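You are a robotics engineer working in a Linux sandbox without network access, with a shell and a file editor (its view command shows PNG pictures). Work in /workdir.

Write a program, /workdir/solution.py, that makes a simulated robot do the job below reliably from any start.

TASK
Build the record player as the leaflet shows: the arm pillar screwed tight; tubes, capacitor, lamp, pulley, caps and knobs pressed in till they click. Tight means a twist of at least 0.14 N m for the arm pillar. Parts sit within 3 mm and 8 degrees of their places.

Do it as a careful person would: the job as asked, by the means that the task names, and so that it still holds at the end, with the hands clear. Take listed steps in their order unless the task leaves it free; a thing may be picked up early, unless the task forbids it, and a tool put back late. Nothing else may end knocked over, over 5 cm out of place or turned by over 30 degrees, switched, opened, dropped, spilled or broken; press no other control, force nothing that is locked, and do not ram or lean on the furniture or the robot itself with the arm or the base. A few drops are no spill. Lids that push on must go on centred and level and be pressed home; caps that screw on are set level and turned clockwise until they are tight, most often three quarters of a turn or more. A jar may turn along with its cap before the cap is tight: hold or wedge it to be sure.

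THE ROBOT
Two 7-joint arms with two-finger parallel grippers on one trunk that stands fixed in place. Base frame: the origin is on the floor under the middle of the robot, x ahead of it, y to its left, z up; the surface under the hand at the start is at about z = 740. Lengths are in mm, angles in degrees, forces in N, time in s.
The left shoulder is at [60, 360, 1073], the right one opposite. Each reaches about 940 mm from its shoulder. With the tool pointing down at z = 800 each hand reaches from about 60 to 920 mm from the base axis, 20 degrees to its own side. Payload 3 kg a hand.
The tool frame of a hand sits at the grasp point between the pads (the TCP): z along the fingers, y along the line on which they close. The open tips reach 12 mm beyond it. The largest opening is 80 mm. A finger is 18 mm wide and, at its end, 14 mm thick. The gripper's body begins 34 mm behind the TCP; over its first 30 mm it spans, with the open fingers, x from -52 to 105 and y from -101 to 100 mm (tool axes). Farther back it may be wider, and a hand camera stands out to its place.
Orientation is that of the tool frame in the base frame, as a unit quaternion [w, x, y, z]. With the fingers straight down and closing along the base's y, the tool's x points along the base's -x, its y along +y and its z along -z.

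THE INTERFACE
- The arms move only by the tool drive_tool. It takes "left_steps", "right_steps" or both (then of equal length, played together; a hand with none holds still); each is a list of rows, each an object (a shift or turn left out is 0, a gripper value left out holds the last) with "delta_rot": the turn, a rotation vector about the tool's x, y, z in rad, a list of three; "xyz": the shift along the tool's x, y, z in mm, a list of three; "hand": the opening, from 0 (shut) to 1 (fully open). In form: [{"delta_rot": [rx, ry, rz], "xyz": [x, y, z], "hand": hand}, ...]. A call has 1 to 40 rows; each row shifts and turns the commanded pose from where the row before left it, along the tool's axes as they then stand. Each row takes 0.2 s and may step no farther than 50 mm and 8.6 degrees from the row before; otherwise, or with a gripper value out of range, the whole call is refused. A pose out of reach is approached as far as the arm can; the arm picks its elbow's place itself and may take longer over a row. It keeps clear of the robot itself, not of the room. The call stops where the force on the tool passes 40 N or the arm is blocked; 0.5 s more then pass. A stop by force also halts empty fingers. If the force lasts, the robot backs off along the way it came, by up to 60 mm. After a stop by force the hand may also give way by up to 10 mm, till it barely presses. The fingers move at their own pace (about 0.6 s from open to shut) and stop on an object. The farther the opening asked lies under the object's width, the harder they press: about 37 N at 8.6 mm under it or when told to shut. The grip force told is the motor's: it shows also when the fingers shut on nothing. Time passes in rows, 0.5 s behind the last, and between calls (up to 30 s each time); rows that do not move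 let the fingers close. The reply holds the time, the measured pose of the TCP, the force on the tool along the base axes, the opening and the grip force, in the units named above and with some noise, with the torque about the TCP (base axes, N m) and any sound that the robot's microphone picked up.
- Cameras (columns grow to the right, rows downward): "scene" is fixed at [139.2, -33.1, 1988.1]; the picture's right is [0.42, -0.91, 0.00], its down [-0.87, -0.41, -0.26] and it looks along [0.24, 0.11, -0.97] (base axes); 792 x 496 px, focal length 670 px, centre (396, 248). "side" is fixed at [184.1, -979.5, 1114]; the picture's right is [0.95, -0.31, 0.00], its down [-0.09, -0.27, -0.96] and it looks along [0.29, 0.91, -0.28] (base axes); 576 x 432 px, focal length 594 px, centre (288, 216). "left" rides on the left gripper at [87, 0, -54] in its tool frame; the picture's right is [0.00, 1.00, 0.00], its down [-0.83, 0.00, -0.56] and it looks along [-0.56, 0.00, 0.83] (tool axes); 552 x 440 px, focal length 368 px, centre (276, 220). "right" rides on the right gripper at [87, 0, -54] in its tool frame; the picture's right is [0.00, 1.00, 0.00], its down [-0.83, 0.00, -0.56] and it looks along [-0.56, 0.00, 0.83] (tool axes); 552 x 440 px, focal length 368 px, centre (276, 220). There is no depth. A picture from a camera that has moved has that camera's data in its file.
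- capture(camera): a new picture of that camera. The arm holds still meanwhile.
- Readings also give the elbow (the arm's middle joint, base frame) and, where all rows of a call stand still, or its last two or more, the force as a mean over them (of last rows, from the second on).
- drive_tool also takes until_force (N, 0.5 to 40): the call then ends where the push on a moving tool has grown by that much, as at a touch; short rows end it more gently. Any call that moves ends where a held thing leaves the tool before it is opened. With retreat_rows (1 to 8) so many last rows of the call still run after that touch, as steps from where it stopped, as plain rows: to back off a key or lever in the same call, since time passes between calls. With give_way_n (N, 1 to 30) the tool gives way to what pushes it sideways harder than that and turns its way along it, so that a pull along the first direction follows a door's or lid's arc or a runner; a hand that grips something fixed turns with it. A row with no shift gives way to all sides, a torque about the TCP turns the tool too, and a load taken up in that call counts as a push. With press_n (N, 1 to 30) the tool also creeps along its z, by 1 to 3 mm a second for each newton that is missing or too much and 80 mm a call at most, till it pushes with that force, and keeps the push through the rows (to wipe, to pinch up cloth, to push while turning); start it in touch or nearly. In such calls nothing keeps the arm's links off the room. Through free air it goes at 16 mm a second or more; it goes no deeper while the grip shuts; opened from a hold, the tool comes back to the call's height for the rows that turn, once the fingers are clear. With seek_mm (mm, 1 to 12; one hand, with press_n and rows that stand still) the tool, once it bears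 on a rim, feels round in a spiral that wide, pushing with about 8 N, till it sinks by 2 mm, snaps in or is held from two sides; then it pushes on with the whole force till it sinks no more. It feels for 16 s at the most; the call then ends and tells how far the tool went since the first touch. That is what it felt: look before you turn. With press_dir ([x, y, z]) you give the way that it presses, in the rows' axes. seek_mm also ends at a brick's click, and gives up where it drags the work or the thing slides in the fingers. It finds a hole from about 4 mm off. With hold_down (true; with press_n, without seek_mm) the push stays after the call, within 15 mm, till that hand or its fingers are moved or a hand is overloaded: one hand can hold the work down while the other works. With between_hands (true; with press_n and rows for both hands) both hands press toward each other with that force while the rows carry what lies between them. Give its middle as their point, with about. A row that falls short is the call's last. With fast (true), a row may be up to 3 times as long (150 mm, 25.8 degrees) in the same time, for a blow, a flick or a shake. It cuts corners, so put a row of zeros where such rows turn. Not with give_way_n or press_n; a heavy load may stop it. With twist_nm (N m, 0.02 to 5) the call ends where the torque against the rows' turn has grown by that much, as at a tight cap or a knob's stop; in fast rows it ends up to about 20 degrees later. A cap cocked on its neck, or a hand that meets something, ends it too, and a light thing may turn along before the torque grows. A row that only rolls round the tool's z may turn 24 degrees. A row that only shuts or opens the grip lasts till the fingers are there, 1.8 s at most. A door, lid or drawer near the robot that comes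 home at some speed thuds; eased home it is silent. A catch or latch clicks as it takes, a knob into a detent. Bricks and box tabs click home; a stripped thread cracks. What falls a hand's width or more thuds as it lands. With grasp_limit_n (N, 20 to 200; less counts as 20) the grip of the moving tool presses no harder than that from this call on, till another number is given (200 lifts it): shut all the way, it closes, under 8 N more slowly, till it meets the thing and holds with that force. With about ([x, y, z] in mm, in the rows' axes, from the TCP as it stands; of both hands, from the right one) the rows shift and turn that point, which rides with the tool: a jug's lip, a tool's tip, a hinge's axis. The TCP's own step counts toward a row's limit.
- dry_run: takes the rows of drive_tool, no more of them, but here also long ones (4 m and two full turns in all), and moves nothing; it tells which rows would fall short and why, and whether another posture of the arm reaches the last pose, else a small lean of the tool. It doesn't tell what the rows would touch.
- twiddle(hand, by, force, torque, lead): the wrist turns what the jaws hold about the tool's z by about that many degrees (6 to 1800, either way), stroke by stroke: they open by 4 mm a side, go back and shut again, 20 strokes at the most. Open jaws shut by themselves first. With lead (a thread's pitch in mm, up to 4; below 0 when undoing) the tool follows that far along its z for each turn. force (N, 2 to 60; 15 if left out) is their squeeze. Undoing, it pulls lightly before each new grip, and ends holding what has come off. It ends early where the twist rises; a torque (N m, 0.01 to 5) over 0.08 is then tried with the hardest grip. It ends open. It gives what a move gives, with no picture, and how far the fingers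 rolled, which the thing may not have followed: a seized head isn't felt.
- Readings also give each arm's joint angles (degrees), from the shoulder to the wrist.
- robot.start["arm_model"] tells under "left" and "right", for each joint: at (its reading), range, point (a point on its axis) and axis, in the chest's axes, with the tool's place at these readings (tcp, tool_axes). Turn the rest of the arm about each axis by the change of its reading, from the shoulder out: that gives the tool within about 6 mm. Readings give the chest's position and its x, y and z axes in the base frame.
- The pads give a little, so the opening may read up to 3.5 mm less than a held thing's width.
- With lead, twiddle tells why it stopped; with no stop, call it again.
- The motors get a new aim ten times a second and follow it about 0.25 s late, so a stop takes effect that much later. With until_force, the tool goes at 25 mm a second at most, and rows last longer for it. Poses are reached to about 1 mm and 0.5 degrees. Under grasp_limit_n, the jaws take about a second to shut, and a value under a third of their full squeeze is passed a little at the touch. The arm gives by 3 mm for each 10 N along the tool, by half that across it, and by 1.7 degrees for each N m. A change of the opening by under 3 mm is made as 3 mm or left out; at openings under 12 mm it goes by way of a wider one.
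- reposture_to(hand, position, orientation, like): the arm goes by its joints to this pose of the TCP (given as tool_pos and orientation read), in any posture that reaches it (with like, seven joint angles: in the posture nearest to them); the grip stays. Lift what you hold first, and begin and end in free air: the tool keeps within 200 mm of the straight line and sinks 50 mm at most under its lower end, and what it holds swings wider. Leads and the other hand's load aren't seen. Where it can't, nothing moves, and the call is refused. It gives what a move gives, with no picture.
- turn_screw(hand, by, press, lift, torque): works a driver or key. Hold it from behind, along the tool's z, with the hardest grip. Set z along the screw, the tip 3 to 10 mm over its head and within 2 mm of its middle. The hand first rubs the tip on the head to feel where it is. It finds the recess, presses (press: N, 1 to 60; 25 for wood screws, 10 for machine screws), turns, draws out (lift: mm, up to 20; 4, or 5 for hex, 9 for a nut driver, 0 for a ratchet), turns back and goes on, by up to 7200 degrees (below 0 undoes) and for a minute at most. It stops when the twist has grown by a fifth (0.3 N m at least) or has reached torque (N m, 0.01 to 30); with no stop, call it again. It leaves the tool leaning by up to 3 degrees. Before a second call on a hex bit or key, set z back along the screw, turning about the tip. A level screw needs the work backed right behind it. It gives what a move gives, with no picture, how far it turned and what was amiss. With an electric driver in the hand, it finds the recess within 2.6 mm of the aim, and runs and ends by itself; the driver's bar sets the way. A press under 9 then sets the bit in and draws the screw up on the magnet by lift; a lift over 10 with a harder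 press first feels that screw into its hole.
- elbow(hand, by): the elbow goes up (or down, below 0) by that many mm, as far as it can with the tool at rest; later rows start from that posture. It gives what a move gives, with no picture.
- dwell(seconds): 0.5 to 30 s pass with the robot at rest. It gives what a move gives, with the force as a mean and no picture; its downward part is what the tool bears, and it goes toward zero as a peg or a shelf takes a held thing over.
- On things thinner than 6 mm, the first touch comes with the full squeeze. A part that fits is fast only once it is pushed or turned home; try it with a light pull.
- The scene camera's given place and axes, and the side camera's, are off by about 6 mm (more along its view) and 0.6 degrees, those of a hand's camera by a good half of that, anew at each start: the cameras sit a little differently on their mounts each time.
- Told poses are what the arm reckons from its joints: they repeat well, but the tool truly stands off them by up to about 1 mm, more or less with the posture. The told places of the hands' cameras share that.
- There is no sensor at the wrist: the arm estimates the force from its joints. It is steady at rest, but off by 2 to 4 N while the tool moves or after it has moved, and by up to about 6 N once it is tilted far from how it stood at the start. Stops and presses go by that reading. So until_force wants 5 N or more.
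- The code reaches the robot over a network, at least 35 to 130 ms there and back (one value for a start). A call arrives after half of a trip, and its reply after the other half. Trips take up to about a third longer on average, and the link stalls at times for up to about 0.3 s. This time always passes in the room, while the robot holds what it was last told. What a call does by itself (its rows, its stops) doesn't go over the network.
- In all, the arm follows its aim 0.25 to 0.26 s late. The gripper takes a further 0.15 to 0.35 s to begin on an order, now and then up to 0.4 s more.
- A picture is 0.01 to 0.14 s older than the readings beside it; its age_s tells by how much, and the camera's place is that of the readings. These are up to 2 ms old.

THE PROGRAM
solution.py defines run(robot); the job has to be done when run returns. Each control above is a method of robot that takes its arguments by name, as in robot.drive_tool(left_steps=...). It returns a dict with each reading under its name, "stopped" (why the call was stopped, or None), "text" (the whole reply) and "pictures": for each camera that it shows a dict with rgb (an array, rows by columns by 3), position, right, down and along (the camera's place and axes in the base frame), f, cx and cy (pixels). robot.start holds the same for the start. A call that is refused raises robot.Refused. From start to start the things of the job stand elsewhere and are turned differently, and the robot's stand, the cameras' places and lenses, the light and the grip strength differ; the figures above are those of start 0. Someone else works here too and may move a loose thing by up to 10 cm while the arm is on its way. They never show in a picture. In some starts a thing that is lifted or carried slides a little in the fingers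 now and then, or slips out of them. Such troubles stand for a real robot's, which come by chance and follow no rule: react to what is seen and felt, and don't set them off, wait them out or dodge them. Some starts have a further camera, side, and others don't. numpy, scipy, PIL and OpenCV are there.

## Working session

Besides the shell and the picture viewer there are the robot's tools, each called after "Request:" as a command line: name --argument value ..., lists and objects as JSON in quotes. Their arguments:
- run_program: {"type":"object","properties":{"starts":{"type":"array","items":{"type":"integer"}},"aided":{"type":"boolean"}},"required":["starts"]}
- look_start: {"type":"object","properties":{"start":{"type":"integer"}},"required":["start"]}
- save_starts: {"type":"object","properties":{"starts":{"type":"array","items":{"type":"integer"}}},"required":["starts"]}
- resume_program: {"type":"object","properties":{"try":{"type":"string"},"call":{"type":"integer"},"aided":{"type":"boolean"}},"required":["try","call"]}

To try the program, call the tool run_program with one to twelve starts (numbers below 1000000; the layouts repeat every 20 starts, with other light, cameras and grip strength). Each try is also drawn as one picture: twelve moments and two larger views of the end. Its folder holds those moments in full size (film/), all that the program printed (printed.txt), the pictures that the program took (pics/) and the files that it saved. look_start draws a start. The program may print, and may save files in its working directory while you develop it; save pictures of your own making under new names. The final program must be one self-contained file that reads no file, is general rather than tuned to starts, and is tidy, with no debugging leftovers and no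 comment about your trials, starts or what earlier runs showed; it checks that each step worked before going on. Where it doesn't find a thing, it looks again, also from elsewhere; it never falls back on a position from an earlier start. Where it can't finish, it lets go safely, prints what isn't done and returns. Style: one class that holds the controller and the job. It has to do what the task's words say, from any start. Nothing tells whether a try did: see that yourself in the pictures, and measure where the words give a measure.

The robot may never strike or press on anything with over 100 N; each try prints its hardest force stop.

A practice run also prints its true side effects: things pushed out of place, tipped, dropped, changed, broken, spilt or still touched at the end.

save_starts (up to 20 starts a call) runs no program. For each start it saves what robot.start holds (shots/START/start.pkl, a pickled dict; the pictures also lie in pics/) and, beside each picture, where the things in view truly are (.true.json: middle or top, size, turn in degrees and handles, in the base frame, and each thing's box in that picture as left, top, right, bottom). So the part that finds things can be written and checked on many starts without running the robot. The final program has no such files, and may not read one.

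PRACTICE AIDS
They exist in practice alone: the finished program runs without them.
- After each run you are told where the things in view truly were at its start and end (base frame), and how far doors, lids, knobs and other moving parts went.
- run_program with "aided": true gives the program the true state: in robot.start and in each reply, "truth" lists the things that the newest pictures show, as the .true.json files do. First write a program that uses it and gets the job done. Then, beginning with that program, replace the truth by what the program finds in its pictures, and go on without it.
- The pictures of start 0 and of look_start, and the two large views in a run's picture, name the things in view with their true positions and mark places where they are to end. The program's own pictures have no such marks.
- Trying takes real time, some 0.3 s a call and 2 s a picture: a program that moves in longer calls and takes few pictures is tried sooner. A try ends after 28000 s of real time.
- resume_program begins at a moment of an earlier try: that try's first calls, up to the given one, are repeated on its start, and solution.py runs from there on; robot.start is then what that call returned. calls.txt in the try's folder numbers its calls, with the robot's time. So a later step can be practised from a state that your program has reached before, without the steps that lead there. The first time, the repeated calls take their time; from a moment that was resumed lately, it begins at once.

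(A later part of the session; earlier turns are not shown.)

```bash
cd /workdir; sed -n 640,930p solution.py
```

```text
        return chosen

    def guesses(self, seed, name, lying, height, others):
        """The likeliest places and headings of a part, with a given tilt and height, whose key patch lies near a seed."""
        model, view, key, pixel = KINDS[name], seed.view, seed.key, seed.pixel
        low, high = self.bounds(model.shape)
        step = min(12.0, 400 / np.linalg.norm(np.maximum(high - key[1], key[1] - low)))
        span = 360 if model.symmetry == 1 or abs(lying[2, 2]) < 0.99 else 180 if model.symmetry else 1
        scale = view.f / (view.p[2] - self.table)
        grain, reach = max(1.5, 0.8 * scale), (key[2] + 3) * scale
        shifts = np.stack(np.meshgrid(*[np.arange(-reach, reach + 0.1, grain)] * 2), -1).reshape(-1, 2)
        shifts = shifts[np.hypot(*shifts.T) < reach]
        others, slopes, found = others + [view.fingers], self.slopes(view), []
        spacing = max(4.0, 4 * scale, len(self.outline(model.shape, 300 * UP, 4 / scale)[0]) / 75)
        for yaw in np.arange(0, span, step):
            R = turn("z", yaw) @ lying
            patch = R @ key[1]

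            def place(at):
                ray = self.rays(view, at[None])[0]
                return view.p + ray * (height + patch[2] - view.p[2]) / min(ray[2], -0.1) - patch

            part = Record(name=name, shape=model.shape, R=R, p=place(pixel), propped=False, conviction=0.0)
            edges = self.edges(view, part, others, spacing)
            if len(edges.pixels) > 8:
                spots = edges.pixels[:, None] + shifts
                gradient = sum(self.sample(slopes[k], spots) * edges.normals[:, None, k:k + 1] for k in (0, 1))
                score = np.clip(self.response(gradient, edges) / 0.3, -0.3, np.where(edges.faint, 0.5, 1)[:, None]).sum(0)
                best = np.argsort(-score)[:40]
                beside = (edges.pixels + np.array([2.5, -2.5])[:, None, None] * edges.normals).reshape(-1, 2)
                colours = self.cast(view, beside, [part] + others)[1]
                alike = self.likeness(self.sample(view.plain, beside[:, None] + shifts[best]), colours[:, None], None, 0.5).mean(0)
                score = score[best] / (len(spots) + 10) * alike
                part.p = place(pixel + shifts[best[score.argmax()]])
                found.append((score.max(), part))
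        scores = np.array([score for score, _ in found])
        peaks = np.flatnonzero((scores >= np.roll(scores, 1)) & (scores >= np.roll(scores, -1)) & (scores > 0.15))
        return [found[k][1] for k in peaks[np.argsort(-scores[peaks])][:2]]

    def colour_fit(self, view, part, others):
        """How much of the part is in view, how well its colours agree, and how bare it is round it."""
        low, high = self.bounds(part.shape)
        corners = np.array([np.where(corner, high, low) for corner in np.ndindex(2, 2, 2)])
        pixels = self.project(view, corners @ part.R.T + part.p)
        low, high = pixels.min(0), pixels.max(0)
        grid = np.stack(np.meshgrid(*np.linspace(1.1 * low - 0.1 * high, 1.1 * high - 0.1 * low, 32).T), -1).reshape(-1, 2)
        whole = self.cast(view, grid, [part])[2] == 0
        _, colour, index = self.cast(view, grid, [part] + others + [view.fingers] + self.surroundings)
        seen, framed = self.sample(view.plain, grid), self.in_frame(view, grid)
        inside = (index == 0) & framed
        ring = np.diff([ndimage.binary_dilation(whole.reshape(32, 32), iterations=k) for k in (1, 3)], axis=0).ravel()
        ring &= framed & (index <= len(others))
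        if not inside.any() or not ring.any():
            return 0.0, 0.0, 0.0
        apart = (index[ring] > 0) * (0.75 - self.likeness(seen[ring], np.median(seen[inside], 0), None, 0.5))
        return (inside.sum() / whole.sum(), self.likeness(seen[inside], colour[inside], None, 0.5).mean(),
                np.maximum(self.likeness(seen[ring], colour[ring] - 0.1, 0.12, 0.35), apart).mean())

    def showing(self, views, part, others, least):
        """The views in which at least this share of a part should be seen."""
        size = np.ptp(self.bounds(part.shape))
        views = [view for view in views if self.in_frame(view, self.project(view, part.p), -4 * size)]
        return [view for view in views if self.colour_fit(view, part, others)[0] > least]

    def judge(self, views, part, others, reaches=(4, 3, 2), freedom=(4, 4, 0, 0, 0, 8), least=0.5):
        """Fits a part to the pictures that show it; notes the share of its edges that fit, and how sure it is."""
        part.views, part.share, part.sure = self.showing(views, part, others, least), 0.0, 0.0
        if part.views:
            part.share = self.fit(part.views, part, others, freedom, reaches)
            _, colours, bare = np.mean([self.colour_fit(view, part, others) for view in part.views], 0)
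            part.sure = part.share * math.sqrt(colours * bare)
        return part

    def polish(self, views, part, others, **options):
        """The best of the poses near that of a resting part; turned end for end if its pictures so far speak for that."""
        middle, aside = KINDS[part.name].keys[0][1], unit(np.cross(UP, part.R[:, 2] + 0.1 * part.R[:, 1]))

        def tried(yaw, sideways, lengthways):
            new = copy(part)
            new.R = turn("z", yaw) @ part.R
            new.p = part.p + ((part.R - new.R) @ middle) * [1, 1, 0] + sideways * aside + lengthways * np.cross(aside, UP)
            self.judge(views, new, others, (4, 3, 2, 2), **options)
            count = sum(len(self.edges(view, new, others + [view.fingers]).pixels) for view in new.views)
            new.evidence = math.log(max(new.sure + new.share / 4 - 0.2, 0.01) * (count + 1))
            return new

        def best(nudges):
            return max((tried(*nudge) for nudge in nudges), key=lambda new: new.evidence)

        shifts = [(0, 0, 0), (0, 3, 0), (0, -3, 0), (0, 0, 3), (0, 0, -3)]
        if abs(part.R[2, 2]) > 0.9:
            return best(shifts)
        kept, turned = best([*shifts, *product((5, -5), (2, -2), [0])]), best(product([180], [0], (0, 4, -4)))
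        conviction = part.conviction + kept.evidence - turned.evidence
        kept.conviction, turned.conviction = conviction, -conviction
        return kept if conviction >= 0 else turned

    def reverse(self, part):
        """Turns the pose of a cap or ring end for end."""
        part.p, part.R = part.p + self.bounds(part.shape)[1][2] * part.R[:, 2], part.R * [1, -1, -1]

    def bore_fit(self, views, part, others):
        """Above 0 as far as those ends of a cap that show bear out which of them is bored, below 0 as far as they gainsay it."""
        (body, top, bore), votes = part.shape, 0.0
        rings = np.multiply.outer([0.0, 0.5 * bore.r0, (bore.r0 + body.r0) / 2], turn("z", np.arange(0, 360, 20.0)[:, None])[:, :, 0])
        for view, (height, sign) in product(views, ((0.0, 1), (top.z1, -1))):
            points = part.p + (rings + height * UP) @ part.R.T
            pixels = self.project(view, points)
            if sign * unit(points[0, 0] - view.p) @ part.R[:, 2] > 0.35 and self.in_frame(view, pixels).all():
                if (self.cast(view, pixels.reshape(-1, 2), [part, view.fingers] + others)[2] == 0).mean() > 0.9:
                    light = np.log(self.sample(view.rgb, pixels).mean(-1) + 8)
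                    votes += sign * np.clip(np.median(light[2]) - np.percentile(light[:2], 15) - 0.25, -0.2, 0.5)
        return votes

    @cache
    def resting_poses(self, name):
        """The ways in which a part can rest on a level top, the usual one first: its axes and its origin's height."""
        model = KINDS[name]
        points, (tilt, height) = self.skin(model.shape, np.ptp(self.bounds(model.shape)) / 40), model.lies or (0, 0.0)
        poses = [(turn("y", tilt), height)]
        for heading in range(0, 360 // model.symmetry if model.symmetry else 1, 90):
            ways = turn("y", np.arange(181.0)[:, None]) @ turn("z", heading)
            heights = -(ways[:, 2] @ points.T).min(1)
            middles = heights + ways[:, 2] @ points.mean(0)
            for k in np.flatnonzero((middles == ndimage.minimum_filter(middles, 31, mode="mirror")) & (middles < 40)):
                if all(ways[k, 2] @ R[2] < 0.95 for R, _ in poses):
                    poses.append((ways[k], heights[k]))
        return poses

    @cache
    def tilts(self, name):
        """Tilts all round, in which a fallen part may lie propped on something."""
        model, angles = KINDS[name], range(5, 60, 10) if name == "platter" else range(10, 180, 20)
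        points = self.skin(model.shape, np.ptp(self.bounds(model.shape)) / 10)
        ways = [turn("y", tilt) @ turn("z", heading) for tilt in angles
                for heading in np.arange(0, 360 / model.symmetry if model.symmetry else 1, 22.5 / math.sin(math.radians(tilt)))]
        return [R for R in ways if name == "platter" or np.ptp(points @ R[2]) < 95]

    def levels(self, seed, others):
        """The heights of the tops on which something that shows at a seed may lie."""
        eye, ray = seed.view.p, self.rays(seed.view, seed.pixel[None])[0]
        for base in [None] + [thing for thing in others if thing.name in ("chassis", "platter")]:
            top = base.p[2] + base.shape[0].high[2] if base else self.table
            foot = eye + ray * (top + 10 - eye[2]) / min(ray[2], -0.1) - 10 * UP
            borne = self.distance(foot, [base]) < 1 if base else self.distance(foot, self.surroundings) > 0
            if borne and self.distance(foot + 10 * UP, others) > 0:
                yield top

    def candidates(self, views, name, poses, others, wanted):
        """The places at which the pictures may show a part of this kind in one of the resting poses."""
        found, certain = [], []
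        for seed in self.seeds(views, name)[:40]:
            for top, (R, height) in product(self.levels(seed, others + certain), poses):
                for part in self.guesses(seed, name, R, top + height, others):
                    if not any(self.alike(part, old) for old in found) and not self.overlap(part, certain):
                        found.append(self.judge(views, part, others))
            for part in sorted(found, key=lambda part: -part.sure):
                certain += [part] * (part.sure > CERTAIN and not self.overlap(part, certain))
            if len(certain) >= wanted:
                break
        best = self.shortlist(views, found, others, 3 + min(len(poses), 5))
        for part in best:
            part.sure *= 1.0 if part.R[2] @ poses[0][0][2] > 0.95 else 0.92
        return best

    def propped(self, views, name, others):
        """The poses in which the pictures may show a part of this kind leaning on something."""
        seeds, found, freedom = self.seeds(views, name)[:60], [], (4, 4, 4, 6, 6, 8)
        for seed, R in product(self.sightings(seeds, others)[:4] if seeds else (), self.tilts(name)):
            for part in self.guesses(seed, name, R, seed.point[2] - R[2] @ seed.key[1], others):
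                found.append(self.judge(views, part, others, (6, 4, 3, 2), freedom))
                part.sure *= self.support(part, others)
        best = self.shortlist(views, found, others, 6, freedom=freedom)
        for part in best:
            part.sure, part.propped = 0.85 * part.sure * self.support(part, others), True
        return best

    def support(self, part, others):
        """How credible it is that a part leans on one of the others, without sinking into it or into the table."""
        surface = self.skin(part.shape, 3.0) @ part.R.T + part.p
        flaw = max(abs(self.distance(surface, others).min()) - 3.5, self.table - surface[:, 2].min() - 2, 0)
        return math.exp(-flaw / 4)

    def shortlist(self, views, found, others, count, **options):
        """The surest few of a part's poses that truly differ, polished and with the right end up."""
        best = []
        for part in sorted(found, key=lambda part: -part.sure):
            rivals = [other for other in best if other.R[2] @ part.R[2] > 0.95]
            if len(best) < count and part.sure > 0.8 * FAINT and not self.overlap(part, rivals):
                best.append(self.polish(views, part, others, **options))
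        for part in best:
            if self.bore_fit(views, part, others) < 0 if part.name in CAPS else part.name in RINGS and part.R[2, 2] < 0:
                self.reverse(part)
        return best

    @staticmethod
    def alike(one, other):
        """Whether two poses of a part come to nearly the same."""
        symmetry, cosines = KINDS[one.name].symmetry, (one.R * other.R).sum(0)
        around = abs(cosines[0]) if symmetry == 2 else cosines[0] if symmetry else 1.0
        return np.linalg.norm(one.p - other.p) < 2.5 and min(around, cosines[2]) > 0.99

    def overlap(self, part, others):
        """Whether the part would share its room with one of the others."""
        core = np.array([np.mean(self.bounds([solid]), 0) for solid in part.shape]) @ part.R.T + part.p
        return bool(others) and self.distance(core, others).min() < 0.5

    def missing(self):
        """The names of the parts that aren't accounted for."""
        known = self.things() + [arm.load for arm in self.arms if arm.load]
        return Counter(step.name for step in STEPS) - Counter(thing.name for thing in known)

    def forget(self, part):
        self.loose = [other for other in self.loose if other is not part]

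    def take_stock(self, views, fallen, least):
        """Forgets the loose parts that the pictures don't bear out, and looks in them for all that are missing."""
        for view in views:
            self.balance(view, self.things())
        for part in self.loose:
            others = self.things(but=part)
            if self.showing(views, part, others, 0.8):
                seen = self.judge(views, copy(part), others)
                if seen.sure < FAINT:
                    self.forget(part)
        for view in views if self.missing() else ():
            self.balance(view, self.things())
        found = []
        for name in filter(self.missing().get, KINDS):
            poses = self.resting_poses(name)[:None if fallen else 1]
            found += self.candidates(views, name, poses, self.things(), self.missing()[name])
            self.accept(found, CERTAIN)
            if fallen and name in self.missing():
                found += self.propped(views, name, self.things())
        self.accept(found, least)

    def admissible(self, part, least):
        """Whether a candidate is sure enough and has room; where one has proved false before, it has to be clear."""
        bar = CLEAR if self.overlap(part, [ghost for ghost in self.ghosts if ghost.name == part.name]) else 0.0
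        return part.sure > max(least, bar) and not self.overlap(part, self.loose if part.propped else self.things())

    def accept(self, found, least):
        """Takes the surest set of candidates for the missing parts in which no two share their room."""
        missing = self.missing()
        found = [part for part in found if part.name in missing and self.admissible(part, least)]
        if found:
            kinds = [[part.name == name for part in found] for name in missing]
            clashes = [[part is one or part is other for part in found]
                       for one, other in permutations(found, 2) if self.overlap(one, [other])]
            limits = LinearConstraint(kinds + clashes, ub=[*missing.values()] + [1] * len(clashes))
            taken = milp([-part.sure ** 3 for part in found], integrality=1, bounds=(0, 1), constraints=limits).x
            self.loose += compress(found, taken > 0.5)

    # ------------------------------------------------------------------ the arms' geometry

    def read_arm(self, side, sign):
        model, chest = self.robot.start["arm_model"][side], np.array(self.robot.start["chest position"])
        axes = unit(np.array(model["axis"]))
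        tool = Rotation.from_matrix(np.array(model["tool_axes"]).T).as_matrix()
        return Record(side=side, sign=sign, zero=np.radians(model["at"]), limits=np.radians(model["range"]),
                      points=chest + model["point"], axes=axes, tcp=chest + model["tcp"], tool=tool, load=None, refused=[])

    @staticmethod
    def forward(arm, q):
        """For rows of joint angles: the tool's places and axes, and the joints' points and axes."""
        R, shift = np.tile(np.eye(3), (len(q), 1, 1)), np.zeros((len(q), 3))
        points, axes = [], []
        for point, axis, angle in zip(arm.points, arm.axes, (q - arm.zero).T):
            points.append(R @ point + shift)
            axes.append(R @ axis)
            R = R @ spin(np.outer(angle, axis))
            shift = points[-1] - R @ point
        return R @ arm.tcp + shift, R @ arm.tool, np.stack(points, 1), np.stack(axes, 1)

    def inverse(self, arm, p, R, q, rounds=30):
        """Joint angles that give the tool's poses, found from q on with its swivel kept, and whether they do."""
        swivel = q[:, 2].copy()
        for left in range(rounds, -1, -1):
            tool_p, tool_R, points, axes = self.forward(arm, q)
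            error = np.c_[(p - tool_p) / 300, rotvec(R @ tool_R.swapaxes(1, 2))]
            if left:
                J = np.concatenate([np.cross(axes, tool_p[:, None] - points) / 300, axes], 2).swapaxes(1, 2)
                wish = np.zeros_like(q)
                wish[:, 2] = 0.4 * (swivel - q[:, 2]) * (left > 4)
                rest = error[..., None] - J @ wish[..., None]
                step = wish + (J.swapaxes(1, 2) @ np.linalg.solve(J @ J.swapaxes(1, 2) + 1e-3 * np.eye(6), rest))[..., 0]
                q = np.clip(q + step / np.maximum(1, np.abs(step).max(1, keepdims=True) / 0.4), *arm.limits.T)
        return q, np.linalg.norm(error, axis=1) < 0.003

    def postures(self, arm, p, R):
        """The easiest posture for each of the tool's poses, and what it costs (inf where there is none)."""
```

```bash
cd /workdir; sed -n 930,1250p solution.py
```

```text
        """The easiest posture for each of the tool's poses, and what it costs (inf where there is none)."""
        swivels = (0.0, -0.6, 0.6)
        p, R = np.tile(p, (len(swivels), 1)), np.tile(R, (len(swivels), 1, 1))
        q = np.tile(NEAT_POSTURE, (len(p), 1))
        wrist = p - 200 * R[:, :, 2] - arm.points[0]
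        q[:, 0] = np.arctan2(wrist[:, 1], wrist[:, 0]) * arm.axes[0, 2]
        _, tool, _, axes = self.forward(arm, q)
        rest = tool.swapaxes(1, 2) @ R
        roll = np.arctan2(rest[:, 1, 0] - rest[:, 0, 1], rest[:, 0, 0] + rest[:, 1, 1])
        middle = arm.limits[6].mean()
        q[:, 6] = (roll * (axes[0, 6] @ tool[0, :, 2]) - middle + np.pi) % (2 * np.pi) - np.pi + middle
        q[:, 2] = np.repeat(swivels, len(p) // len(swivels))
        q, reached = self.inverse(arm, p, R, q)
        cost = np.where(reached, self.strain(arm, q), np.inf).reshape(len(swivels), -1)
        best, poses = cost.argmin(0), np.arange(cost.shape[1])
        return q.reshape(len(swivels), -1, 7)[best, poses], cost[best, poses]

    @staticmethod
    def strain(arm, q):
        """The cost of postures: joints near their limits, a straight wrist or elbow, a twisted arm."""
        spare = np.degrees(np.minimum(q - arm.limits[:, 0], arm.limits[:, 1] - q))
        spare[:, 3] = np.minimum(spare[:, 3], np.degrees(q[:, 3]) - 24)
        spare[:, 5] = np.minimum(spare[:, 5], np.degrees(q[:, 5]) - 10)
        cost = 2 * np.exp(-spare / 8).sum(1) + 0.5 * q[:, 2] ** 2 + 0.15 * q[:, 4] ** 2 + 0.02 * (q[:, 6] - arm.limits[6].mean()) ** 2
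        return np.where(spare.min(1) > 4, cost, np.inf)

    # ------------------------------------------------------------------ keeping clear

    def distance(self, points, things, most=60.0):
        """The distance of points from the nearest of the things (below 0 inside), up to a limit."""
        flat = points.reshape(-1, 3)
        nearest = np.full(len(flat), most)
        span_low, span_high = flat.min(0) - most, flat.max(0) + most
        for thing in things:
            low, high = self.bounds(thing.shape)
            middle, half = thing.p + thing.R @ (low + high) / 2, np.abs(thing.R) @ (high - low) / 2
            if (middle + half < span_low).any() or (middle - half > span_high).any():
                continue
            near = np.flatnonzero((np.abs(flat - middle) < half + most).all(1))
            x, y, z = ((flat[near] - thing.p) @ thing.R).T
            best = nearest[near]
            for s in thing.shape:
                gaps = [np.maximum(s.low[2] - z, z - s.high[2])]
                if s.round:
                    gaps.append(np.hypot(x - s.at[0], y - s.at[1]) - max(s.r0, s.r1))
                else:
                    gaps += [np.maximum(s.low[0] - x, x - s.high[0]), np.maximum(s.low[1] - y, y - s.high[1])]
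                outside = np.sqrt(sum(np.maximum(gap, 0) ** 2 for gap in gaps))
                best = np.minimum(best, np.where(outside > 0, outside, np.max(gaps, 0)))
            nearest[near] = best
        return nearest.reshape(points.shape[:-1])

    @staticmethod
    def skin(shape, step):
        """Points all over the surface of a shape."""
        points = []
        for s in shape:
            lines = [np.linspace(low, high, math.ceil((high - low) / step) + 1) for low, high in zip(s.low, s.high)]
            grid = np.stack(np.meshgrid(*lines), -1).reshape(-1, 3)
            grid = grid[((grid == s.low) | (grid == s.high)).any(1)]
            if s.round:
                out = grid[:, :2] - s.at
                grid[:, :2] = s.at + unit(out) * np.abs(out).max(1, keepdims=True)
            points.append(grid)
        return np.vstack(points)

    def arm_balls(self, arm, q):
        """The middles (posture, ball, xyz) and the radii of balls that enclose the arm, the hand's last."""
        p, R, points, axes = self.forward(arm, q)
        backward = {4: points[:, 3] - points[:, 4], 6: -R[:, :, 2]}
        for joint, way in backward.items():
            axes[:, joint] *= np.sign((axes[:, joint] * way).sum(1, keepdims=True))
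        middles = [points[:, joint] + along * axes[:, axis] for joint, axis, along, _ in ARM_BALLS]
        return np.stack(middles + [p - 60 * R[:, :, 2]], 1), np.array([ball[3] for ball in ARM_BALLS] + [125.0])

    def arm_gaps(self, arm, q, things, other_q=None):
        """How far the arm's links stay from everything, from the other arm and from where the robot won't go, in each posture."""
        other = self.other(arm)
        middles, radii = self.arm_balls(arm, q)
        links = np.minimum(self.distance(middles[:, :-1], things + self.surroundings, 160.0), middles[:, :-1, 2] - self.table)
        links[:, :3] = np.minimum(links[:, :3], self.distance(middles[:, :3], self.columns, 160.0))
        others, other_radii = self.arm_balls(other, (other.rest if other_q is None else other_q)[None])
        apart = np.linalg.norm(middles[:, :, None] - others[0], axis=3) - other_radii - 30
        across = np.linalg.norm((middles[:, :3] - other.points[0])[..., :2], axis=2) - SHOULDER_ROOM
        shunned = [500 * (np.abs(q - posture)[:, :4].max(1, keepdims=True) - 0.1) for posture in arm.refused]
        return np.hstack([links - radii[:-1], apart.min(2) - radii, across] + shunned).min(1)

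    def other(self, arm):
        return next(other for other in self.arms if other is not arm)

    def hand_gaps(self, arm, p, R, things, most):
        """How far the hand with its load stays from the table and from the things, in each of the tool's poses."""
        points = self.skin(HAND + mirrored(arm.width, fingertip() + STEM), 16.0)
        if arm.load:
            points = np.vstack([points, self.skin(arm.load.shape, 10.0) @ arm.load.R.T + arm.load.p])
        placed = p[:, None] + points @ R.swapaxes(1, 2)
        return np.minimum(placed[..., 2] - self.table, self.distance(placed, things, most)).min(1)

    def path_gaps(self, arm, q, other_q):
        """How far the whole arm stays from everything in each posture."""
        hand = self.hand_gaps(arm, *self.forward(arm, q)[:2], self.things() + self.surroundings + self.columns, 60.0)
        return np.minimum(hand, self.arm_gaps(arm, q, self.things(), other_q))

    # ------------------------------------------------------------------ moving

    def absorb(self, reply):
        for arm in self.arms:
            w, x, y, z = reply[f"{arm.side}_orientation"]
            arm.p, arm.R = np.array(reply[f"{arm.side}_tool_pos"], float), Rotation.from_quat([x, y, z, w]).as_matrix()
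            arm.q, arm.width = np.radians(reply[f"{arm.side}_joint angles"]), reply[f"{arm.side}_grip_width"]
            arm.force = np.array(reply[f"{arm.side}_contact_force"])
        self.heard += "".join(line for line in reply.get("text", "").splitlines() if line.startswith("heard"))
        return reply

    def command(self, control, **arguments):
        """Calls one of the robot's controls, and makes sure that the hands still hold what they held."""
        reply = self.absorb(getattr(self.robot, control)(**arguments))
        for arm in self.arms:
            if arm.load and (arm.width < 0.55 * arm.load.width or "left the tool" in (reply["stopped"] or "")):
                name, arm.load = arm.load.name, None
                self.mishap = arm.p - 20 * UP
                raise RuntimeError(f"the {name} slipped out of the fingers")
        return reply

    def drive(self, arm, rows, **stops):
        return self.command("drive_tool", **{f"{arm.side}_steps": rows}, **stops)

    def pause(self, arm, rows=1):
        return self.drive(arm, [{"xyz": [0, 0, 0]}] * rows)

    def follow(self, arm, places, ways, **stops):
        """Moves the tool through these poses, a row to each; gives the reply."""
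        places, ways = np.vstack([arm.p, places]), np.concatenate([arm.R[None], ways])
        shifts = np.einsum("ni,nij->nj", np.diff(places, axis=0), ways[:-1])
        rotations = rotvec(ways[:-1].swapaxes(1, 2) @ ways[1:])
        rows = [{"xyz": shift.tolist(), "delta_rot": rotation.tolist()} for shift, rotation in zip(shifts, rotations)]
        for first in range(0, len(rows), 40):
            reply = self.drive(arm, rows[first:first + 40], **stops)
            if reply["stopped"]:
                break
        return reply

    def glide(self, arm, p, R=None, step=30.0, **stops):
        """Moves the tool along a straight line; gives the reply."""
        rotation = np.zeros(3) if R is None else rotvec(arm.R.T @ R)
        count = max(1, math.ceil(np.linalg.norm(p - arm.p) / step), math.ceil(np.degrees(np.linalg.norm(rotation)) / 6))
        shares = np.arange(1, count + 1)[:, None] / count
        return self.follow(arm, arm.p + shares * (p - arm.p), arm.R @ spin(shares * rotation), **stops)

    def barred(self, arm, p, R, step, force):
        """Goes slowly toward a pose; tells whether something bars the way. One stop alone may be the joints' friction."""
        stops = []
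        while self.glide(arm, p, R, step, until_force=force)["stopped"]:
            if stops and np.linalg.norm(arm.p - stops[-1]) < 1 or len(stops) > 2:
                return True
            stops.append(arm.p)
        return False

    def lower(self, arm, p, R, force=8.0):
        """Goes down slowly, the last of the way gently; tells how far short of the place something stopped it."""
        for height, step in ((5.0, CAUTIOUS), (0.0, GENTLE)):
            if arm.p[2] > p[2] + height and self.barred(arm, p + height * UP, R, step, force):
                return arm.p[2] - p[2]
        return 0.0

    def approach(self, arm, p, R):
        """Goes slowly to a place where nothing should be."""
        if self.barred(arm, p, R, CAUTIOUS, 10):
            raise RuntimeError("the hand met something on its way")

    def rise(self, arm, height):
        """Goes straight up, slowly at first."""
        start = arm.p
        for way, step in ((min(height, 24), 4), (height, 15)):
            if start[2] + way > arm.p[2] + 2 and self.glide(arm, start + way * UP, step=step)["stopped"] and arm.p[2] < start[2] + way / 2:
                raise RuntimeError("the hand is held back on its way up")

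    def aim(self, arm, p, R):
        """Brings the tool to a pose as exactly as it goes."""
        for _ in range(4):
            if np.linalg.norm(p - arm.p) < 0.25 and np.degrees(np.linalg.norm(rotvec(arm.R.T @ R))) < 0.25:
                break
            self.approach(arm, p, R)
            self.pause(arm, 2)

    def set_opening(self, arm, opening, **limits):
        self.drive(arm, [{"hand": float(np.clip(opening / 80, 0, 1))}], **limits)

    def raised(self, arm, q, height):
        """The posture in which the tool stands higher up, drawn in as far as it has to be."""
        p, R = self.forward(arm, q[None])[:2]
        inward = unit((arm.points[0] - p[0]) * [1, 1, 0])
        targets = np.r_[p[0, :2], max(p[0, 2], height)] + np.outer([0, 40, 90], inward)
        found, reached = self.inverse(arm, targets, np.tile(R, (3, 1, 1)), np.tile(q, (3, 1)))
        return found[reached][0] if reached.any() else q

    def travel(self, arm, goal):
        """Brings the arm into a posture by the first route that keeps well clear of everything."""
        other = self.other(arm)
        if goal is not arm.rest and np.abs(other.q - other.rest).max() > 0.1:
            self.travel(other, other.rest)
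        best, most = None, -np.inf
        for route in self.routes(arm, arm.q, goal):
            path = np.vstack([np.linspace(a, b, 2 + int(np.abs(b - a).max() / 0.05)) for a, b in zip(route, route[1:])])
            gaps, p = self.path_gaps(arm, path, other.q), self.forward(arm, path)[0]
            near_ends = np.min([gaps[end] - 3 + 0.1 * np.linalg.norm(p - p[end], axis=1) for end in (0, -1)], 0)
            margin = (gaps - np.minimum(near_ends, 45.0)).min()
            if margin > most and (gaps > np.minimum(near_ends, 12.0)).all():
                best, most = route, margin
            if most > 0:
                break
        if best is None:
            raise RuntimeError("there is no clear way for the arm")
        for a, b in zip(best, best[1:]):
            for q in np.linspace(a, b, 2 + int(np.abs(b - a).max() / 1.2))[1:]:
                self.reposture(arm, q)

    def routes(self, arm, start, goal):
        """Lists of postures to go through, the lowest and most direct first."""
        yield [start, goal]
        for height in self.table + np.array([180.0, 250.0, 340.0]):
            up, over = self.raised(arm, start, height), self.raised(arm, goal, height)
            yield from ([start, up, goal], [start, over, goal], [start, up, over, goal])
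        for roll in (up[6], over[6]):
            yield [start, up, np.r_[arm.rest[:6], roll], over, goal]
        for share, detour in zip(np.tile([0.2, 0.5, 0.8], 15), np.random.default_rng(0).normal(0, 0.35, (45, 7))):
            via = start + share * (goal - start) + detour
            if np.isfinite(self.strain(arm, via[None])[0]):
                yield [start, via, goal]

    def reposture(self, arm, q, halvings=2):
        """Goes to a posture by the joints; in shorter moves if the robot sees no way to do it in one."""
        if np.abs(q - arm.q).max() < 0.01:
            return
        p, R = self.forward(arm, q[None])[:2]
        x, y, z, w = Rotation.from_matrix(R[0]).as_quat().tolist()
        try:
            reply = self.command("reposture_to", hand=arm.side, position=p[0].tolist(), orientation=[w, x, y, z],
                                 like=np.degrees(q).tolist())
        except self.robot.Refused:
            if not halvings:
                arm.refused.append(q)
                raise
            self.reposture(arm, (arm.q + q) / 2, halvings - 1)
            return self.reposture(arm, q, halvings - 1)
        if reply["stopped"]:
            raise RuntimeError(f"the arm was stopped on its way: {reply['stopped']}")

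    def low_way(self, arm, goal, bow):
        """The postures, a row apart, in which the load goes along a line or bow to a goal, just clear of everything; or None."""
        centre, (p, R) = self.middle(arm.load), self.forward(arm, np.linspace(arm.q, goal, 21))[:2]
        start, end = (p + R @ centre)[[0, -1]]
        turning = 20 * np.degrees(np.linalg.norm(rotvec(R[1:] @ R[:-1].swapaxes(1, 2)), axis=1)).max()
        share = np.linspace(0, 1, 3 + int(max(turning / 5, math.hypot(*(end - start)[:2], 3 * bow) / CARRYING)))[:, None]
        q, ends = arm.q + share * (goal - arm.q), p[[0, -1], 2]
        R = self.forward(arm, q)[1]
        p = start + share * (end - start) + bow * np.sin(np.pi * share) * unit(np.cross(UP, end - start)) - R @ centre
        p[:, 2], rows = self.table, np.arange(len(p))
        p[[0, -1], 2], tight = ends, rows
        while len(tight) and p[:, 2].max() < self.table + 400:
            lack = LEEWAY - self.hand_gaps(arm, p[tight], R[tight], self.things(), LEEWAY)
            p[tight, 2] += lack + 3 * (lack > 0)
            tight = tight[lack > 0]
        for _ in range(5):
            heights = (p[:, 2] - CARRYING * np.maximum(np.abs(rows - rows[:, None]) - 1, 0)).max(1)
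            q, reached = self.inverse(arm, np.c_[p[:, :2], heights], R, q)
            if not (reached.all() and np.isfinite(self.strain(arm, q)).all() and np.abs(np.diff(q, axis=0)).max() < 0.3):
                return None
            gaps = self.path_gaps(arm, q, self.other(arm).q)
            if gaps.min() > 1:
                return q
            p[gaps < 8, 2] = (heights + 16 - gaps)[gaps < 8]
        return None

    def hazard(self, arm, q):
        """How much the load would risk on a way if it fell: by its height, and by the nearness of the table's edge."""
        p, R = self.forward(arm, q)[:2]
        middles = p + R @ self.middle(arm.load)
        room = self.distance(middles * [1, 1, 0] + self.table * UP, self.surroundings + list(filter(None, [self.leaflet])), 200.0)
        return ((middles[:, 2] - self.table) / np.maximum(room, 10)).sum()

    def carry(self, arm, p, R, like):
        """Takes the load to just above a pose of the tool, low and at an easy pace, so that it wouldn't fall far if it slipped."""
        goal = self.inverse(arm, p[None], R[None], like[None])[0][0]
        ways = [q for q in (self.low_way(arm, goal, bow) for bow in (0, 60, -60, 130, -130, 220, -220)) if q is not None]
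        if not ways:
            self.rise(arm, max(HOVER, self.table + 150 - arm.p[2]) if arm.p[2] < self.table + 250 else 0)
            return self.travel(arm, like)
        way = min(ways, key=lambda q: self.hazard(arm, q))
        self.rise(arm, self.forward(arm, way[:1])[0][0, 2] - arm.p[2])
        for leg in np.array_split(way[1:], math.ceil(len(way) / 12)):
            places, axes = self.forward(arm, leg)[:2]
            if self.follow(arm, places, axes)["stopped"]:
                raise RuntimeError(f"the arm was stopped while it carried the {arm.load.name}")
            self.swivel(arm, leg[-1])

    def swivel(self, arm, q):
        """Brings back an elbow that has strayed from a posture, with the tool all but at rest."""
        count = int(np.abs(q - arm.q).max() / 0.25)
        if count:
            p, R = self.forward(arm, np.tile(q, (count + 1, 1)))[:2]
            for between in self.inverse(arm, p, R, np.linspace(arm.q, q, count + 2)[1:])[0]:
                self.reposture(arm, between)

    def park(self):
        for arm in sorted(self.arms, key=lambda arm: -arm.sign * arm.p[1]):
            self.travel(arm, arm.rest)

    # ------------------------------------------------------------------ looking

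    def read_camera(self, arm):
        """Where the hand's camera is said to sit in the tool's frame."""
        picture = self.robot.start["pictures"][arm.side]
        axes = Rotation.from_matrix(np.array([picture["right"], picture["down"], picture["along"]]).T).as_matrix()
        return Record(p=(picture["position"] - arm.p) @ arm.R, R=arm.R.T @ axes)

    def look(self, arm):
        """Takes a picture with the arm's camera, once the arm has come to rest."""
        self.pause(arm, 2)
        reply = self.robot.capture(camera=arm.side)
        return self.view_of(arm, reply["pictures"][arm.side])
```

```bash
cd /workdir; sed -n 1250,1560p solution.py
```

```text
        return self.view_of(arm, reply["pictures"][arm.side])

    def view_of(self, arm, picture):
        rgb = picture["rgb"].astype(np.float32)
        view = Record(arm=arm, rgb=rgb, smooth=cv2.GaussianBlur(picture["rgb"], (0, 0), 1.5),
                      f=picture["f"], centre=np.array([picture["cx"], picture["cy"]]) - 0.5,
                      fingers=Record(shape=mirrored(arm.width, FINGER_SEEN), p=arm.p, R=arm.R))
        self.mount(view)
        return view

    @staticmethod
    def mount(view):
        """Puts a view's camera on the hand, as well as its place there is known."""
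        tool, camera = view.fingers, view.arm.camera
        view.p, view.R = tool.p + tool.R @ camera.p, tool.R @ camera.R

    def look_from(self, arm, q):
        self.travel(arm, q)
        return self.look(arm)

    def survey(self, shift=0):
        """Pictures of the whole table from high above; with a shift, from other places."""
        views = []
        for arm in self.arms:
            for x, y, tilt, yaw in ((420, 470, 32, 0), (570, 470, 12, 0), (540, 150, 12, -15), (420, 150, 32, -15)):
                R = turn("z", (yaw + shift / 3) * arm.sign) @ turn("y", tilt) @ TOOL_DOWN
                p = np.array([x, (y - shift) * arm.sign, self.table + 410]) - R @ arm.camera.p
                views.append(self.look_from(arm, self.postures(arm, p[None], R[None])[0][0]))
        return views

    def look_at(self, target, distance, yaw=None, slant=0.0, arms=None):
        """Pictures of a point (one, or none if it can't be had) from the nearest clear pose to the wished one.

        yaw is the heading of the camera's view, slant how far it looks ahead instead of straight down.
        """
        grid = np.stack(np.meshgrid(np.arange(-180, 180, 20.0), [-10, 0, 12, 24, 34, 46], [1, 1.3]), -1).reshape(-1, 3)
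        R = turn("z", grid[:, :1]) @ turn("y", 34 - grid[:, 1:2]) @ TOOL_DOWN
        wish = np.abs(grid[:, 1] - slant) / 20 + 3 * (grid[:, 2] - 1)
        if yaw is not None:
            wish += np.abs((grid[:, 0] - yaw + 180) % 360 - 180) / 25
        found = []
        for arm in arms or self.arms:
            eyes = target - distance * grid[:, 2:] * (R @ arm.camera.R[:, 2])
            q, cost = self.postures(arm, eyes - R @ arm.camera.p, R)
            cost += wish + np.linalg.norm(eyes - arm.p, axis=1) / 500
            found += [(cost[k], arm, q[k], eyes[k]) for k in np.flatnonzero(np.isfinite(cost))]
        for _, arm, q, eye in sorted(found, key=lambda item: item[0]):
            sight = np.linspace(eye, target, 40)[:-5]
            if self.distance(sight, self.things()).min() > 5 and self.path_gaps(arm, q[None], self.other(arm).rest)[0] > 30:
                with suppress(self.robot.Refused):
                    return [self.look_from(arm, q)]
        return []

    def look_twice(self, target, distance, slant, yaw=None):
        """Pictures of a point from two sides."""
        views = self.look_at(target, distance, yaw, slant)
        for first in list(views):
            yaw = math.degrees(math.atan2(first.R[1, 2], first.R[0, 2]))
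            views += self.look_at(target, distance, yaw - math.copysign(90, yaw), slant, [first.arm])
        return views

    def scan(self, yaw=0.0, slant=0.0):
        """Pictures of the chassis and of the table all round it, near enough to tell the parts apart."""
        spots = [(170, 490), (0, 490), (-170, 490), (-170, 260), (0, 260), (170, 260), (170, 80), (-190, 80)]
        spots = [(x, y, -DECK_HEIGHT) for x, y in spots]
        if self.loose or self.built:
            spots += [(0, 80, DECK_HEIGHT), (340, 300, -DECK_HEIGHT), (340, 520, -DECK_HEIGHT)]
        return [view for arm in self.arms for spot in np.multiply(spots, [1, arm.sign, 1])
                for view in self.look_at(self.deck.p + self.deck.R @ spot, 280, yaw * arm.sign, slant, [arm])]

    def calibrate(self):
        """Finds how both cameras truly sit, and with that the chassis, from views of it all round."""
        places = []
        for arm in self.arms:
            target = self.deck.p + self.deck.R @ [20, 20 * arm.sign, 0]
            sides = ((0, 0, 270), (80, 34, 250), (-80, 34, 250), (-130 * arm.sign, 0, 230), (0, 34, 220))
            views = [view for yaw, slant, distance in sides for view in self.look_at(target, distance, yaw, slant, [arm])]
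            places += self.adjust_camera(arm, views)
        self.deck.p = np.mean([deck.p for deck in places], 0)
        self.deck.R = Rotation.from_matrix([self.heading(deck) for deck in places]).mean().as_matrix()
        self.table = self.deck.p[2] - DECK_HEIGHT
        self.surroundings = [Record(shape=SURROUNDINGS, p=self.deck.p, R=self.deck.R)]

    def adjust_camera(self, arm, views):
        """Sets the camera so that the chassis is level and alike in all views and the pads are in their place."""
        sights = []
        for view in views:
            deck = copy(self.deck)
            self.fit([view], deck, [], (4, 4, 4, 1, 1, 1), (16, 12, 8, 6))
            if self.fit([view], deck, [], (4, 4, 4, 1, 1, 1), (4, 3, 2, 1.5)) > 0.6:
                sights.append((view, (deck.p - view.p) @ view.R, view.R.T @ deck.R))
        if len(sights) < 3:
            raise RuntimeError("the chassis doesn't show well enough to set the camera by")
        told = arm.camera

        def misfit(x, pads):
            arm.camera = camera = Record(p=told.p + x[:3], R=told.R @ spin(np.radians(x[3:6])))
            errors = [x[:3] / 3, x[3:6] / 0.5]
            if pads:
                errors += [(camera.p + camera.R @ pads.p) / 0.15, [np.degrees(rotvec(camera.R @ pads.R)[2]) / 0.07]]
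            for view, p, R in sights:
                self.mount(view)
                errors += [(view.p + view.R @ p - self.deck.p - x[6:9]) / 0.5,
                           (np.degrees(rotvec(view.R @ R @ self.deck.R.T)) - x[9] * UP) / 0.1]
            return np.concatenate(errors)

        pads = None
        for _ in range(2):
            misfit(least_squares(misfit, np.zeros(10), loss="soft_l1", args=[pads]).x, pads)
            pads = pads or self.find_pads([view for view, _, _ in sights])
        return [Record(p=view.p + view.R @ p, R=view.R @ R) for view, p, R in sights]

    def find_pads(self, views):
        """The tool's pose in the camera's frame, by the outer edges of the pads, which all the views share."""
        view, tool = copy(views[0]), views[0].fingers
        view.rgb = np.mean([view.rgb for view in views], 0)
        view.smooth = cv2.GaussianBlur(view.rgb, (0, 0), 1.5)
        low, high = self.bounds(tool.shape[:2])
        pads = Record(shape=[box(*zip(low, high), BLACK)], p=tool.p, R=tool.R)
        gap = box(*zip(low + [-1, 8, -1], high + [1, -8, 1]), GREY)
        for reach in (14, 12, 9, 6, 4, 3, 2, 1.5):
            view.fingers = Record(shape=[gap] + tool.shape[4:], p=pads.p, R=pads.R)
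            self.fit([view], pads, [], (1, 1, 1, 0, 0, 0.3), (reach,), tool.R)
        return Record(p=(pads.p - view.p) @ view.R, R=view.R.T @ pads.R)

    # ------------------------------------------------------------------ choosing grasps

    @cache
    def holds(self, name, from_below=False):
        """The ways to hold a kind of part, in groups of one orientation: the tool's poses in its frame."""
        model, groups = KINDS[name], []
        body = Record(shape=HAND, p=np.zeros(3), R=np.eye(3))
        surface = self.skin(model.shape[:3] if name == "platter" else model.shape, 3.0)
        pitches = range(95, 270, 5) if from_below else range(-10, 21, 5) if name == "platter" else range(-90, 91, 5)
        for grip in model.grips:
            fingers = Record(shape=mirrored(grip.width, fingertip(around=2.0) + STEM), p=np.zeros(3), R=np.eye(3))
            line = grip.at + np.outer(np.arange(grip.z0 + 0.25, grip.z1, 0.5), UP)
            heights = np.arange(grip.z0, grip.z1 + 9, 1.0 if grip.z1 - grip.z0 < 22 else 2.5) - 8 * from_below
            shifts = np.stack(np.meshgrid([0.0, -2.5, 2.5, -5.0, 5.0, -7.0, 7.0, -8.5, 8.5], 0.0, heights), -1).reshape(-1, 3)
            places = grip.at + shifts @ turn("z", grip.yaw).T
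            near = surface[np.linalg.norm(surface[:, :2] - grip.at[:2], axis=1) < 45]
            for pitch in pitches:
                R = turn("z", grip.yaw) @ turn("y", pitch) @ TOOL_DOWN
                local = (line - places[:, None]) @ R
                touch = (np.abs(local[..., 0]) < 8) & (local[..., 2] > -6) & (local[..., 2] < 11)
                length = touch.sum(1) / 2
                middle = (local * touch[..., None]).sum(1) / np.maximum(touch.sum(1), 1)[:, None]
                cost = grip.cost + 5 * np.exp(-(length - 4) / 2.5) + ((middle - [0, 0, 3]) ** 2).sum(1) / 40
                cost += np.abs(shifts[:, 0]) / 10 + np.abs(places[:, 2] - surface[:, 2].mean()) / 30 + min(abs(pitch - 4), 90) / 30
                good = np.flatnonzero(length >= 4)
                own = (near - places[good, None]) @ R
                good = good[(self.distance(own, [body], 5.0).min(1) > 4) & (self.distance(own, [fingers], 1.0).min(1) > -0.7)]
                if len(good):
                    groups.append(Record(R=R, p=places[good], cost=cost[good], width=grip.width, firm=grip.cost < SHAKY))
        return sorted(groups, key=lambda group: group.cost.min())

    def rough_holds(self, part):
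        """Holds from above at any heading, askew or by the ends, which do for shifting a part however it lies."""
        R, groups = self.ways(part)[0], []
        surface, axis = self.skin(part.shape, 2.0) @ R.T, R[:, 2 if abs(R[2, 2]) < 0.9 else 0]
        height = max(surface[:, 2].mean(), surface[:, 2].max() - 28)
        upper = surface[surface[:, 2] > height - 12]
        middle = np.r_[upper[:, :2].mean(0), height]
        uprights = turn("z", np.arange(0, 360, 15.0)[:, None] + math.degrees(math.atan2(axis[1], axis[0]))) @ TOOL_DOWN
        spans = np.array([np.percentile(local[np.abs(local[:, 0]) < 11, 1], [0, 100]) for local in (upper - middle) @ uprights])
        widths = np.ptp(spans, axis=1)
        excesses = widths - ndimage.minimum_filter(widths, 7, mode="wrap")
        shifts = np.stack(np.meshgrid([0.0, -3, 3, -5.5, 5.5], 0.0, -np.arange(0.0, 9.0)), -1).reshape(-1, 3)
        body, upper = Record(shape=HAND[:2], p=np.zeros(3), R=np.eye(3)), upper[::1 + len(upper) // 300]
        for k, lean in product(np.flatnonzero((excesses < 19) & (widths + 2 * GAP < 80)), range(-50, 51, 5)):
            places, tool = middle + (shifts + [0, spans[k].mean(), 0]) @ uprights[k].T, uprights[k] @ turn("y", lean)
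            cost = SHAKY + excesses[k] / 6 + abs(lean) / 24 + np.abs(shifts) @ [0.4, 0, 0.25]
            good = self.distance((upper - places[:, None]) @ tool, [body], 5.0).min(1) > 2
            if good.any():
                groups.append(Record(R=R.T @ tool, p=places[good] @ R, cost=cost[good], width=widths[k], firm=False))
        return sorted(groups, key=lambda group: group.cost.min())

    def shifting_holds(self, part, rough=True):
        """The holds that may do for shifting a part as it lies."""
        holds = self.holds(part.name) if part.R[2, 2] > -0.5 else []
        return holds + (self.holds(part.name, True) if part.R[2, 2] < 0.5 else []) + (self.rough_holds(part) if rough else [])

    @staticmethod
    def ways(part):
        """The orientations that come to the same for a resting part; on a free spot any heading will do."""
        if part.name not in KINDS:
            return part.R[None]
        symmetry, anyhow = KINDS[part.name].symmetry, getattr(part, "anyhow", False)
        headings = turn("z", np.arange(0, 360, 10.0)[:, None])
        if not symmetry and abs(part.R[2, 2]) > 0.9:
            return part.R @ headings
        if symmetry:
            ways = part.R @ turn("z", np.arange(0, 360, 360 / symmetry)[:, None])
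        else:
            level = unit(np.cross(UP, part.R[:, 2]))
            rolls = np.add.outer([0, 180], [0] if anyhow else [0, -6, 6, -12, 12, -18, 18]).reshape(-1, 1)
            ways = np.column_stack([np.cross(level, part.R[:, 2]), level, part.R[:, 2]]) @ turn("z", rolls)
        return (headings[::2, None] @ ways).reshape(-1, 3, 3) if anyhow else ways

    def relief(self, middle, things, half=260):
        """The height of everything round a point, a cell to the mm, widened by each of the margins."""
        eye = Record(p=np.r_[middle[:2], 1e5], R=np.diag([1.0, -1.0, -1.0]), f=1e5 - self.table, centre=np.full(2, half))
        pixels = np.stack(np.meshgrid(*[np.arange(2 * half + 1.0)] * 2), -1).reshape(-1, 2)
        depth = self.cast(eye, pixels, things)[0]
        heights = (eye.p[2] + depth * self.rays(eye, pixels)[:, 2]).reshape(2 * half + 1, -1).astype(np.float32)
        widened = {}
        for margin in (1, 2, 3, 5, 8, 12):
            disc = np.hypot(*np.mgrid[-margin:margin + 1, -margin:margin + 1]) <= margin + 0.5
            widened[margin] = cv2.dilate(heights, disc.astype(np.uint8))
        return Record(middle=middle, half=half, heights=widened, top=heights.max())

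    @staticmethod
    def headroom(relief, margin, points):
        """How far the lowest of each set of points stays above the widened relief."""
        column = np.clip(points[..., 0] - relief.middle[0] + relief.half + 0.5, 0, 2 * relief.half).astype(int)
        row = np.clip(relief.middle[1] - points[..., 1] + relief.half + 0.5, 0, 2 * relief.half).astype(int)
        return (points[..., 2] - relief.heights[margin][row, column]).min(-1)

    @cache
    def finger_skin(self, opening, stroke):
        return self.skin(mirrored(opening, fingertip(stroke) + STEM), 4.0)

    def crowding(self, relief, p, R, opening, stroke=GAP + 0.5):
        """What it costs to bring the hand straight down to each of these places and shut it by a stroke (inf where it would touch)."""
        cost = np.zeros(len(p))
        groups = [(self.hand_skin[::17], HAND_ROOM[:1]), (self.finger_skin(opening, stroke), FINGER_ROOM), (self.hand_skin, HAND_ROOM)]
        for points, levels in groups:
            points = points @ R.T
            points = points[points[:, 2] < relief.top + 12 - p[:, 2].min()]
            left = np.flatnonzero(np.isfinite(cost))
            if len(points) and len(left):
                placed = (p[left, None] + points).astype(np.float32)
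                for margin, room, price in levels:
                    cost[left[self.headroom(relief, margin, placed) < room]] += price
        return cost

    def stations(self, part, relief, hold, unseen):
        """For each way round of a resting part and each place of a hold: the cost of having the hand there."""
        costs = []
        for R in self.ways(part):
            p, tool = part.p + hold.p @ R.T, R @ hold.R
            cost = np.full(len(p), np.inf)
            if tool[2, 2] < -0.1 and abs(tool[2, 1]) < 0.45:
                cost = self.crowding(relief, p, tool, hold.width + 2 * GAP) + 10 * abs(tool[2, 1])
                if unseen and np.isfinite(cost).any():
                    eye = p + tool @ self.arms[0].camera.p + NEAR * UP
                    sight = eye[:, None] + np.linspace(0, 0.85, 25)[:, None] * (p - eye)[:, None]
                    cost += unseen * (self.headroom(relief, 2, sight) < 5)
            costs.append(cost)
        return np.array(costs)

    def plan(self, ends, holds, others, worst=np.inf, arms=None):
        """The cheapest way for one hand to hold a part in each of these poses in turn, or None."""
        reliefs, best = [self.relief(end.p, others + self.columns) for end in ends], None
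        for hold in map(copy, holds):
            costs = []
            for end, relief in zip(ends, reliefs):
                hopeful = hold.cost + sum(cost.min(0) for cost in costs) < worst
                hold.p, hold.cost, costs = hold.p[hopeful], hold.cost[hopeful], [cost[:, hopeful] for cost in costs]
                if hopeful.any():
                    costs.append(self.stations(end, relief, hold, 2.0 * (end is not ends[-1])))
            if len(hold.p) and (hold.cost + sum(cost.min(0) for cost in costs)).min() < worst:
                for arm in arms or self.arms:
                    found = self.best_postures(arm, hold, ends, costs, others)
                    if found and found.cost < worst:
                        best, worst = found, found.cost
        if best:
            best.gaps = [self.widest_gap(best, end.p, way, relief) for end, way, relief in zip(ends, best.ways, reliefs)]
        return best

    def best_postures(self, arm, hold, ends, costs, others):
        """Adds the arm's part to the costs of a hold's stations, and picks the cheapest of them."""
        place, chosen = np.argmin(hold.cost + sum(cost.min(0) for cost in costs)), []
        for end, cost in zip(ends, costs):
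            free = np.isfinite(cost).any(1)
            ways, tried = self.ways(end)[free], hold.p if len(cost) == 1 else hold.p[[place]]
            p, R = (end.p + tried @ ways.swapaxes(1, 2)).reshape(-1, 3), np.repeat(ways @ hold.R, len(tried), 0)
            q, strain = self.postures(arm, p, R)
            above, reached = self.inverse(arm, p + HOVER * UP, R, q, 10)
            gaps = np.minimum(self.arm_gaps(arm, q, others), self.arm_gaps(arm, above, others))
            strain += self.strain(arm, above) / 2 + np.where(reached & (gaps > 8), 3 * np.exp(-np.abs(gaps) / 15), np.inf)
            total = cost[free] + (strain + self.blame(arm, p, R)).reshape(len(ways), -1)
            best = total.argmin(0)
            chosen.append((total.min(0), ways[best], above[best + np.arange(len(tried))]))
        total = hold.cost + sum(end[0] for end in chosen)
        place = total.argmin()
        if not np.isfinite(total[place]):
            return None
        return Record(arm=arm, cost=total[place], p=hold.p[place], R=hold.R, width=hold.width, firm=hold.firm, ends=ends,
                      ways=[end[1][place] for end in chosen], hovers=[end[2][place] for end in chosen])

    def blame(self, arm, p, R):
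        """The further cost of poses of the tool like those in which something has gone wrong."""
        return 3.0 * sum((np.linalg.norm(p - failure.p, axis=1) < 25) & ((R * failure.R).sum((1, 2)) > 2.85)
                         for failure in self.failures if failure.arm is arm)

    def widest_gap(self, plan, place, way, relief):
        """The most room beside each pad that brings the fingers no nearer to anything than is safe."""
        gaps = [min(gap, (80 - plan.width) / 2) for gap in (8.0, 6.0, 4.5, GAP)]
        costs = [self.crowding(relief, (place + way @ plan.p)[None], way @ plan.R, plan.width + 2 * gap)[0] for gap in gaps]
        return next(gap for gap, cost in zip(gaps, costs) if cost <= costs[-1] + 0.35 and cost < np.inf or gap == gaps[-1])

    def free_spots(self, part, near, others):
        """Open places on the table, a few on either side of the chassis, the handiest first."""
        grid = np.stack(np.meshgrid(np.arange(-120, 121, 20), np.r_[-520:-279:20, 280:521:20], -DECK_HEIGHT), -1).reshape(-1, 3)
        spots = self.deck.p + grid @ self.deck.R.T
        room = self.distance(spots + 10 * UP, others, 250.0) - np.ptp(self.bounds(part.shape), axis=0).max() / 2
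        merit = np.minimum(room, 100) - np.linalg.norm(spots - near, axis=1) / 20 - np.linalg.norm(grid - [-30, 0, 0], axis=1) / 30
        chosen = []
        for spot in spots[room > 5][np.argsort(-merit[room > 5])]:
            gaps = [np.linalg.norm(spot - other) for other in chosen if abs(spot[1] - other[1]) < 400]
```

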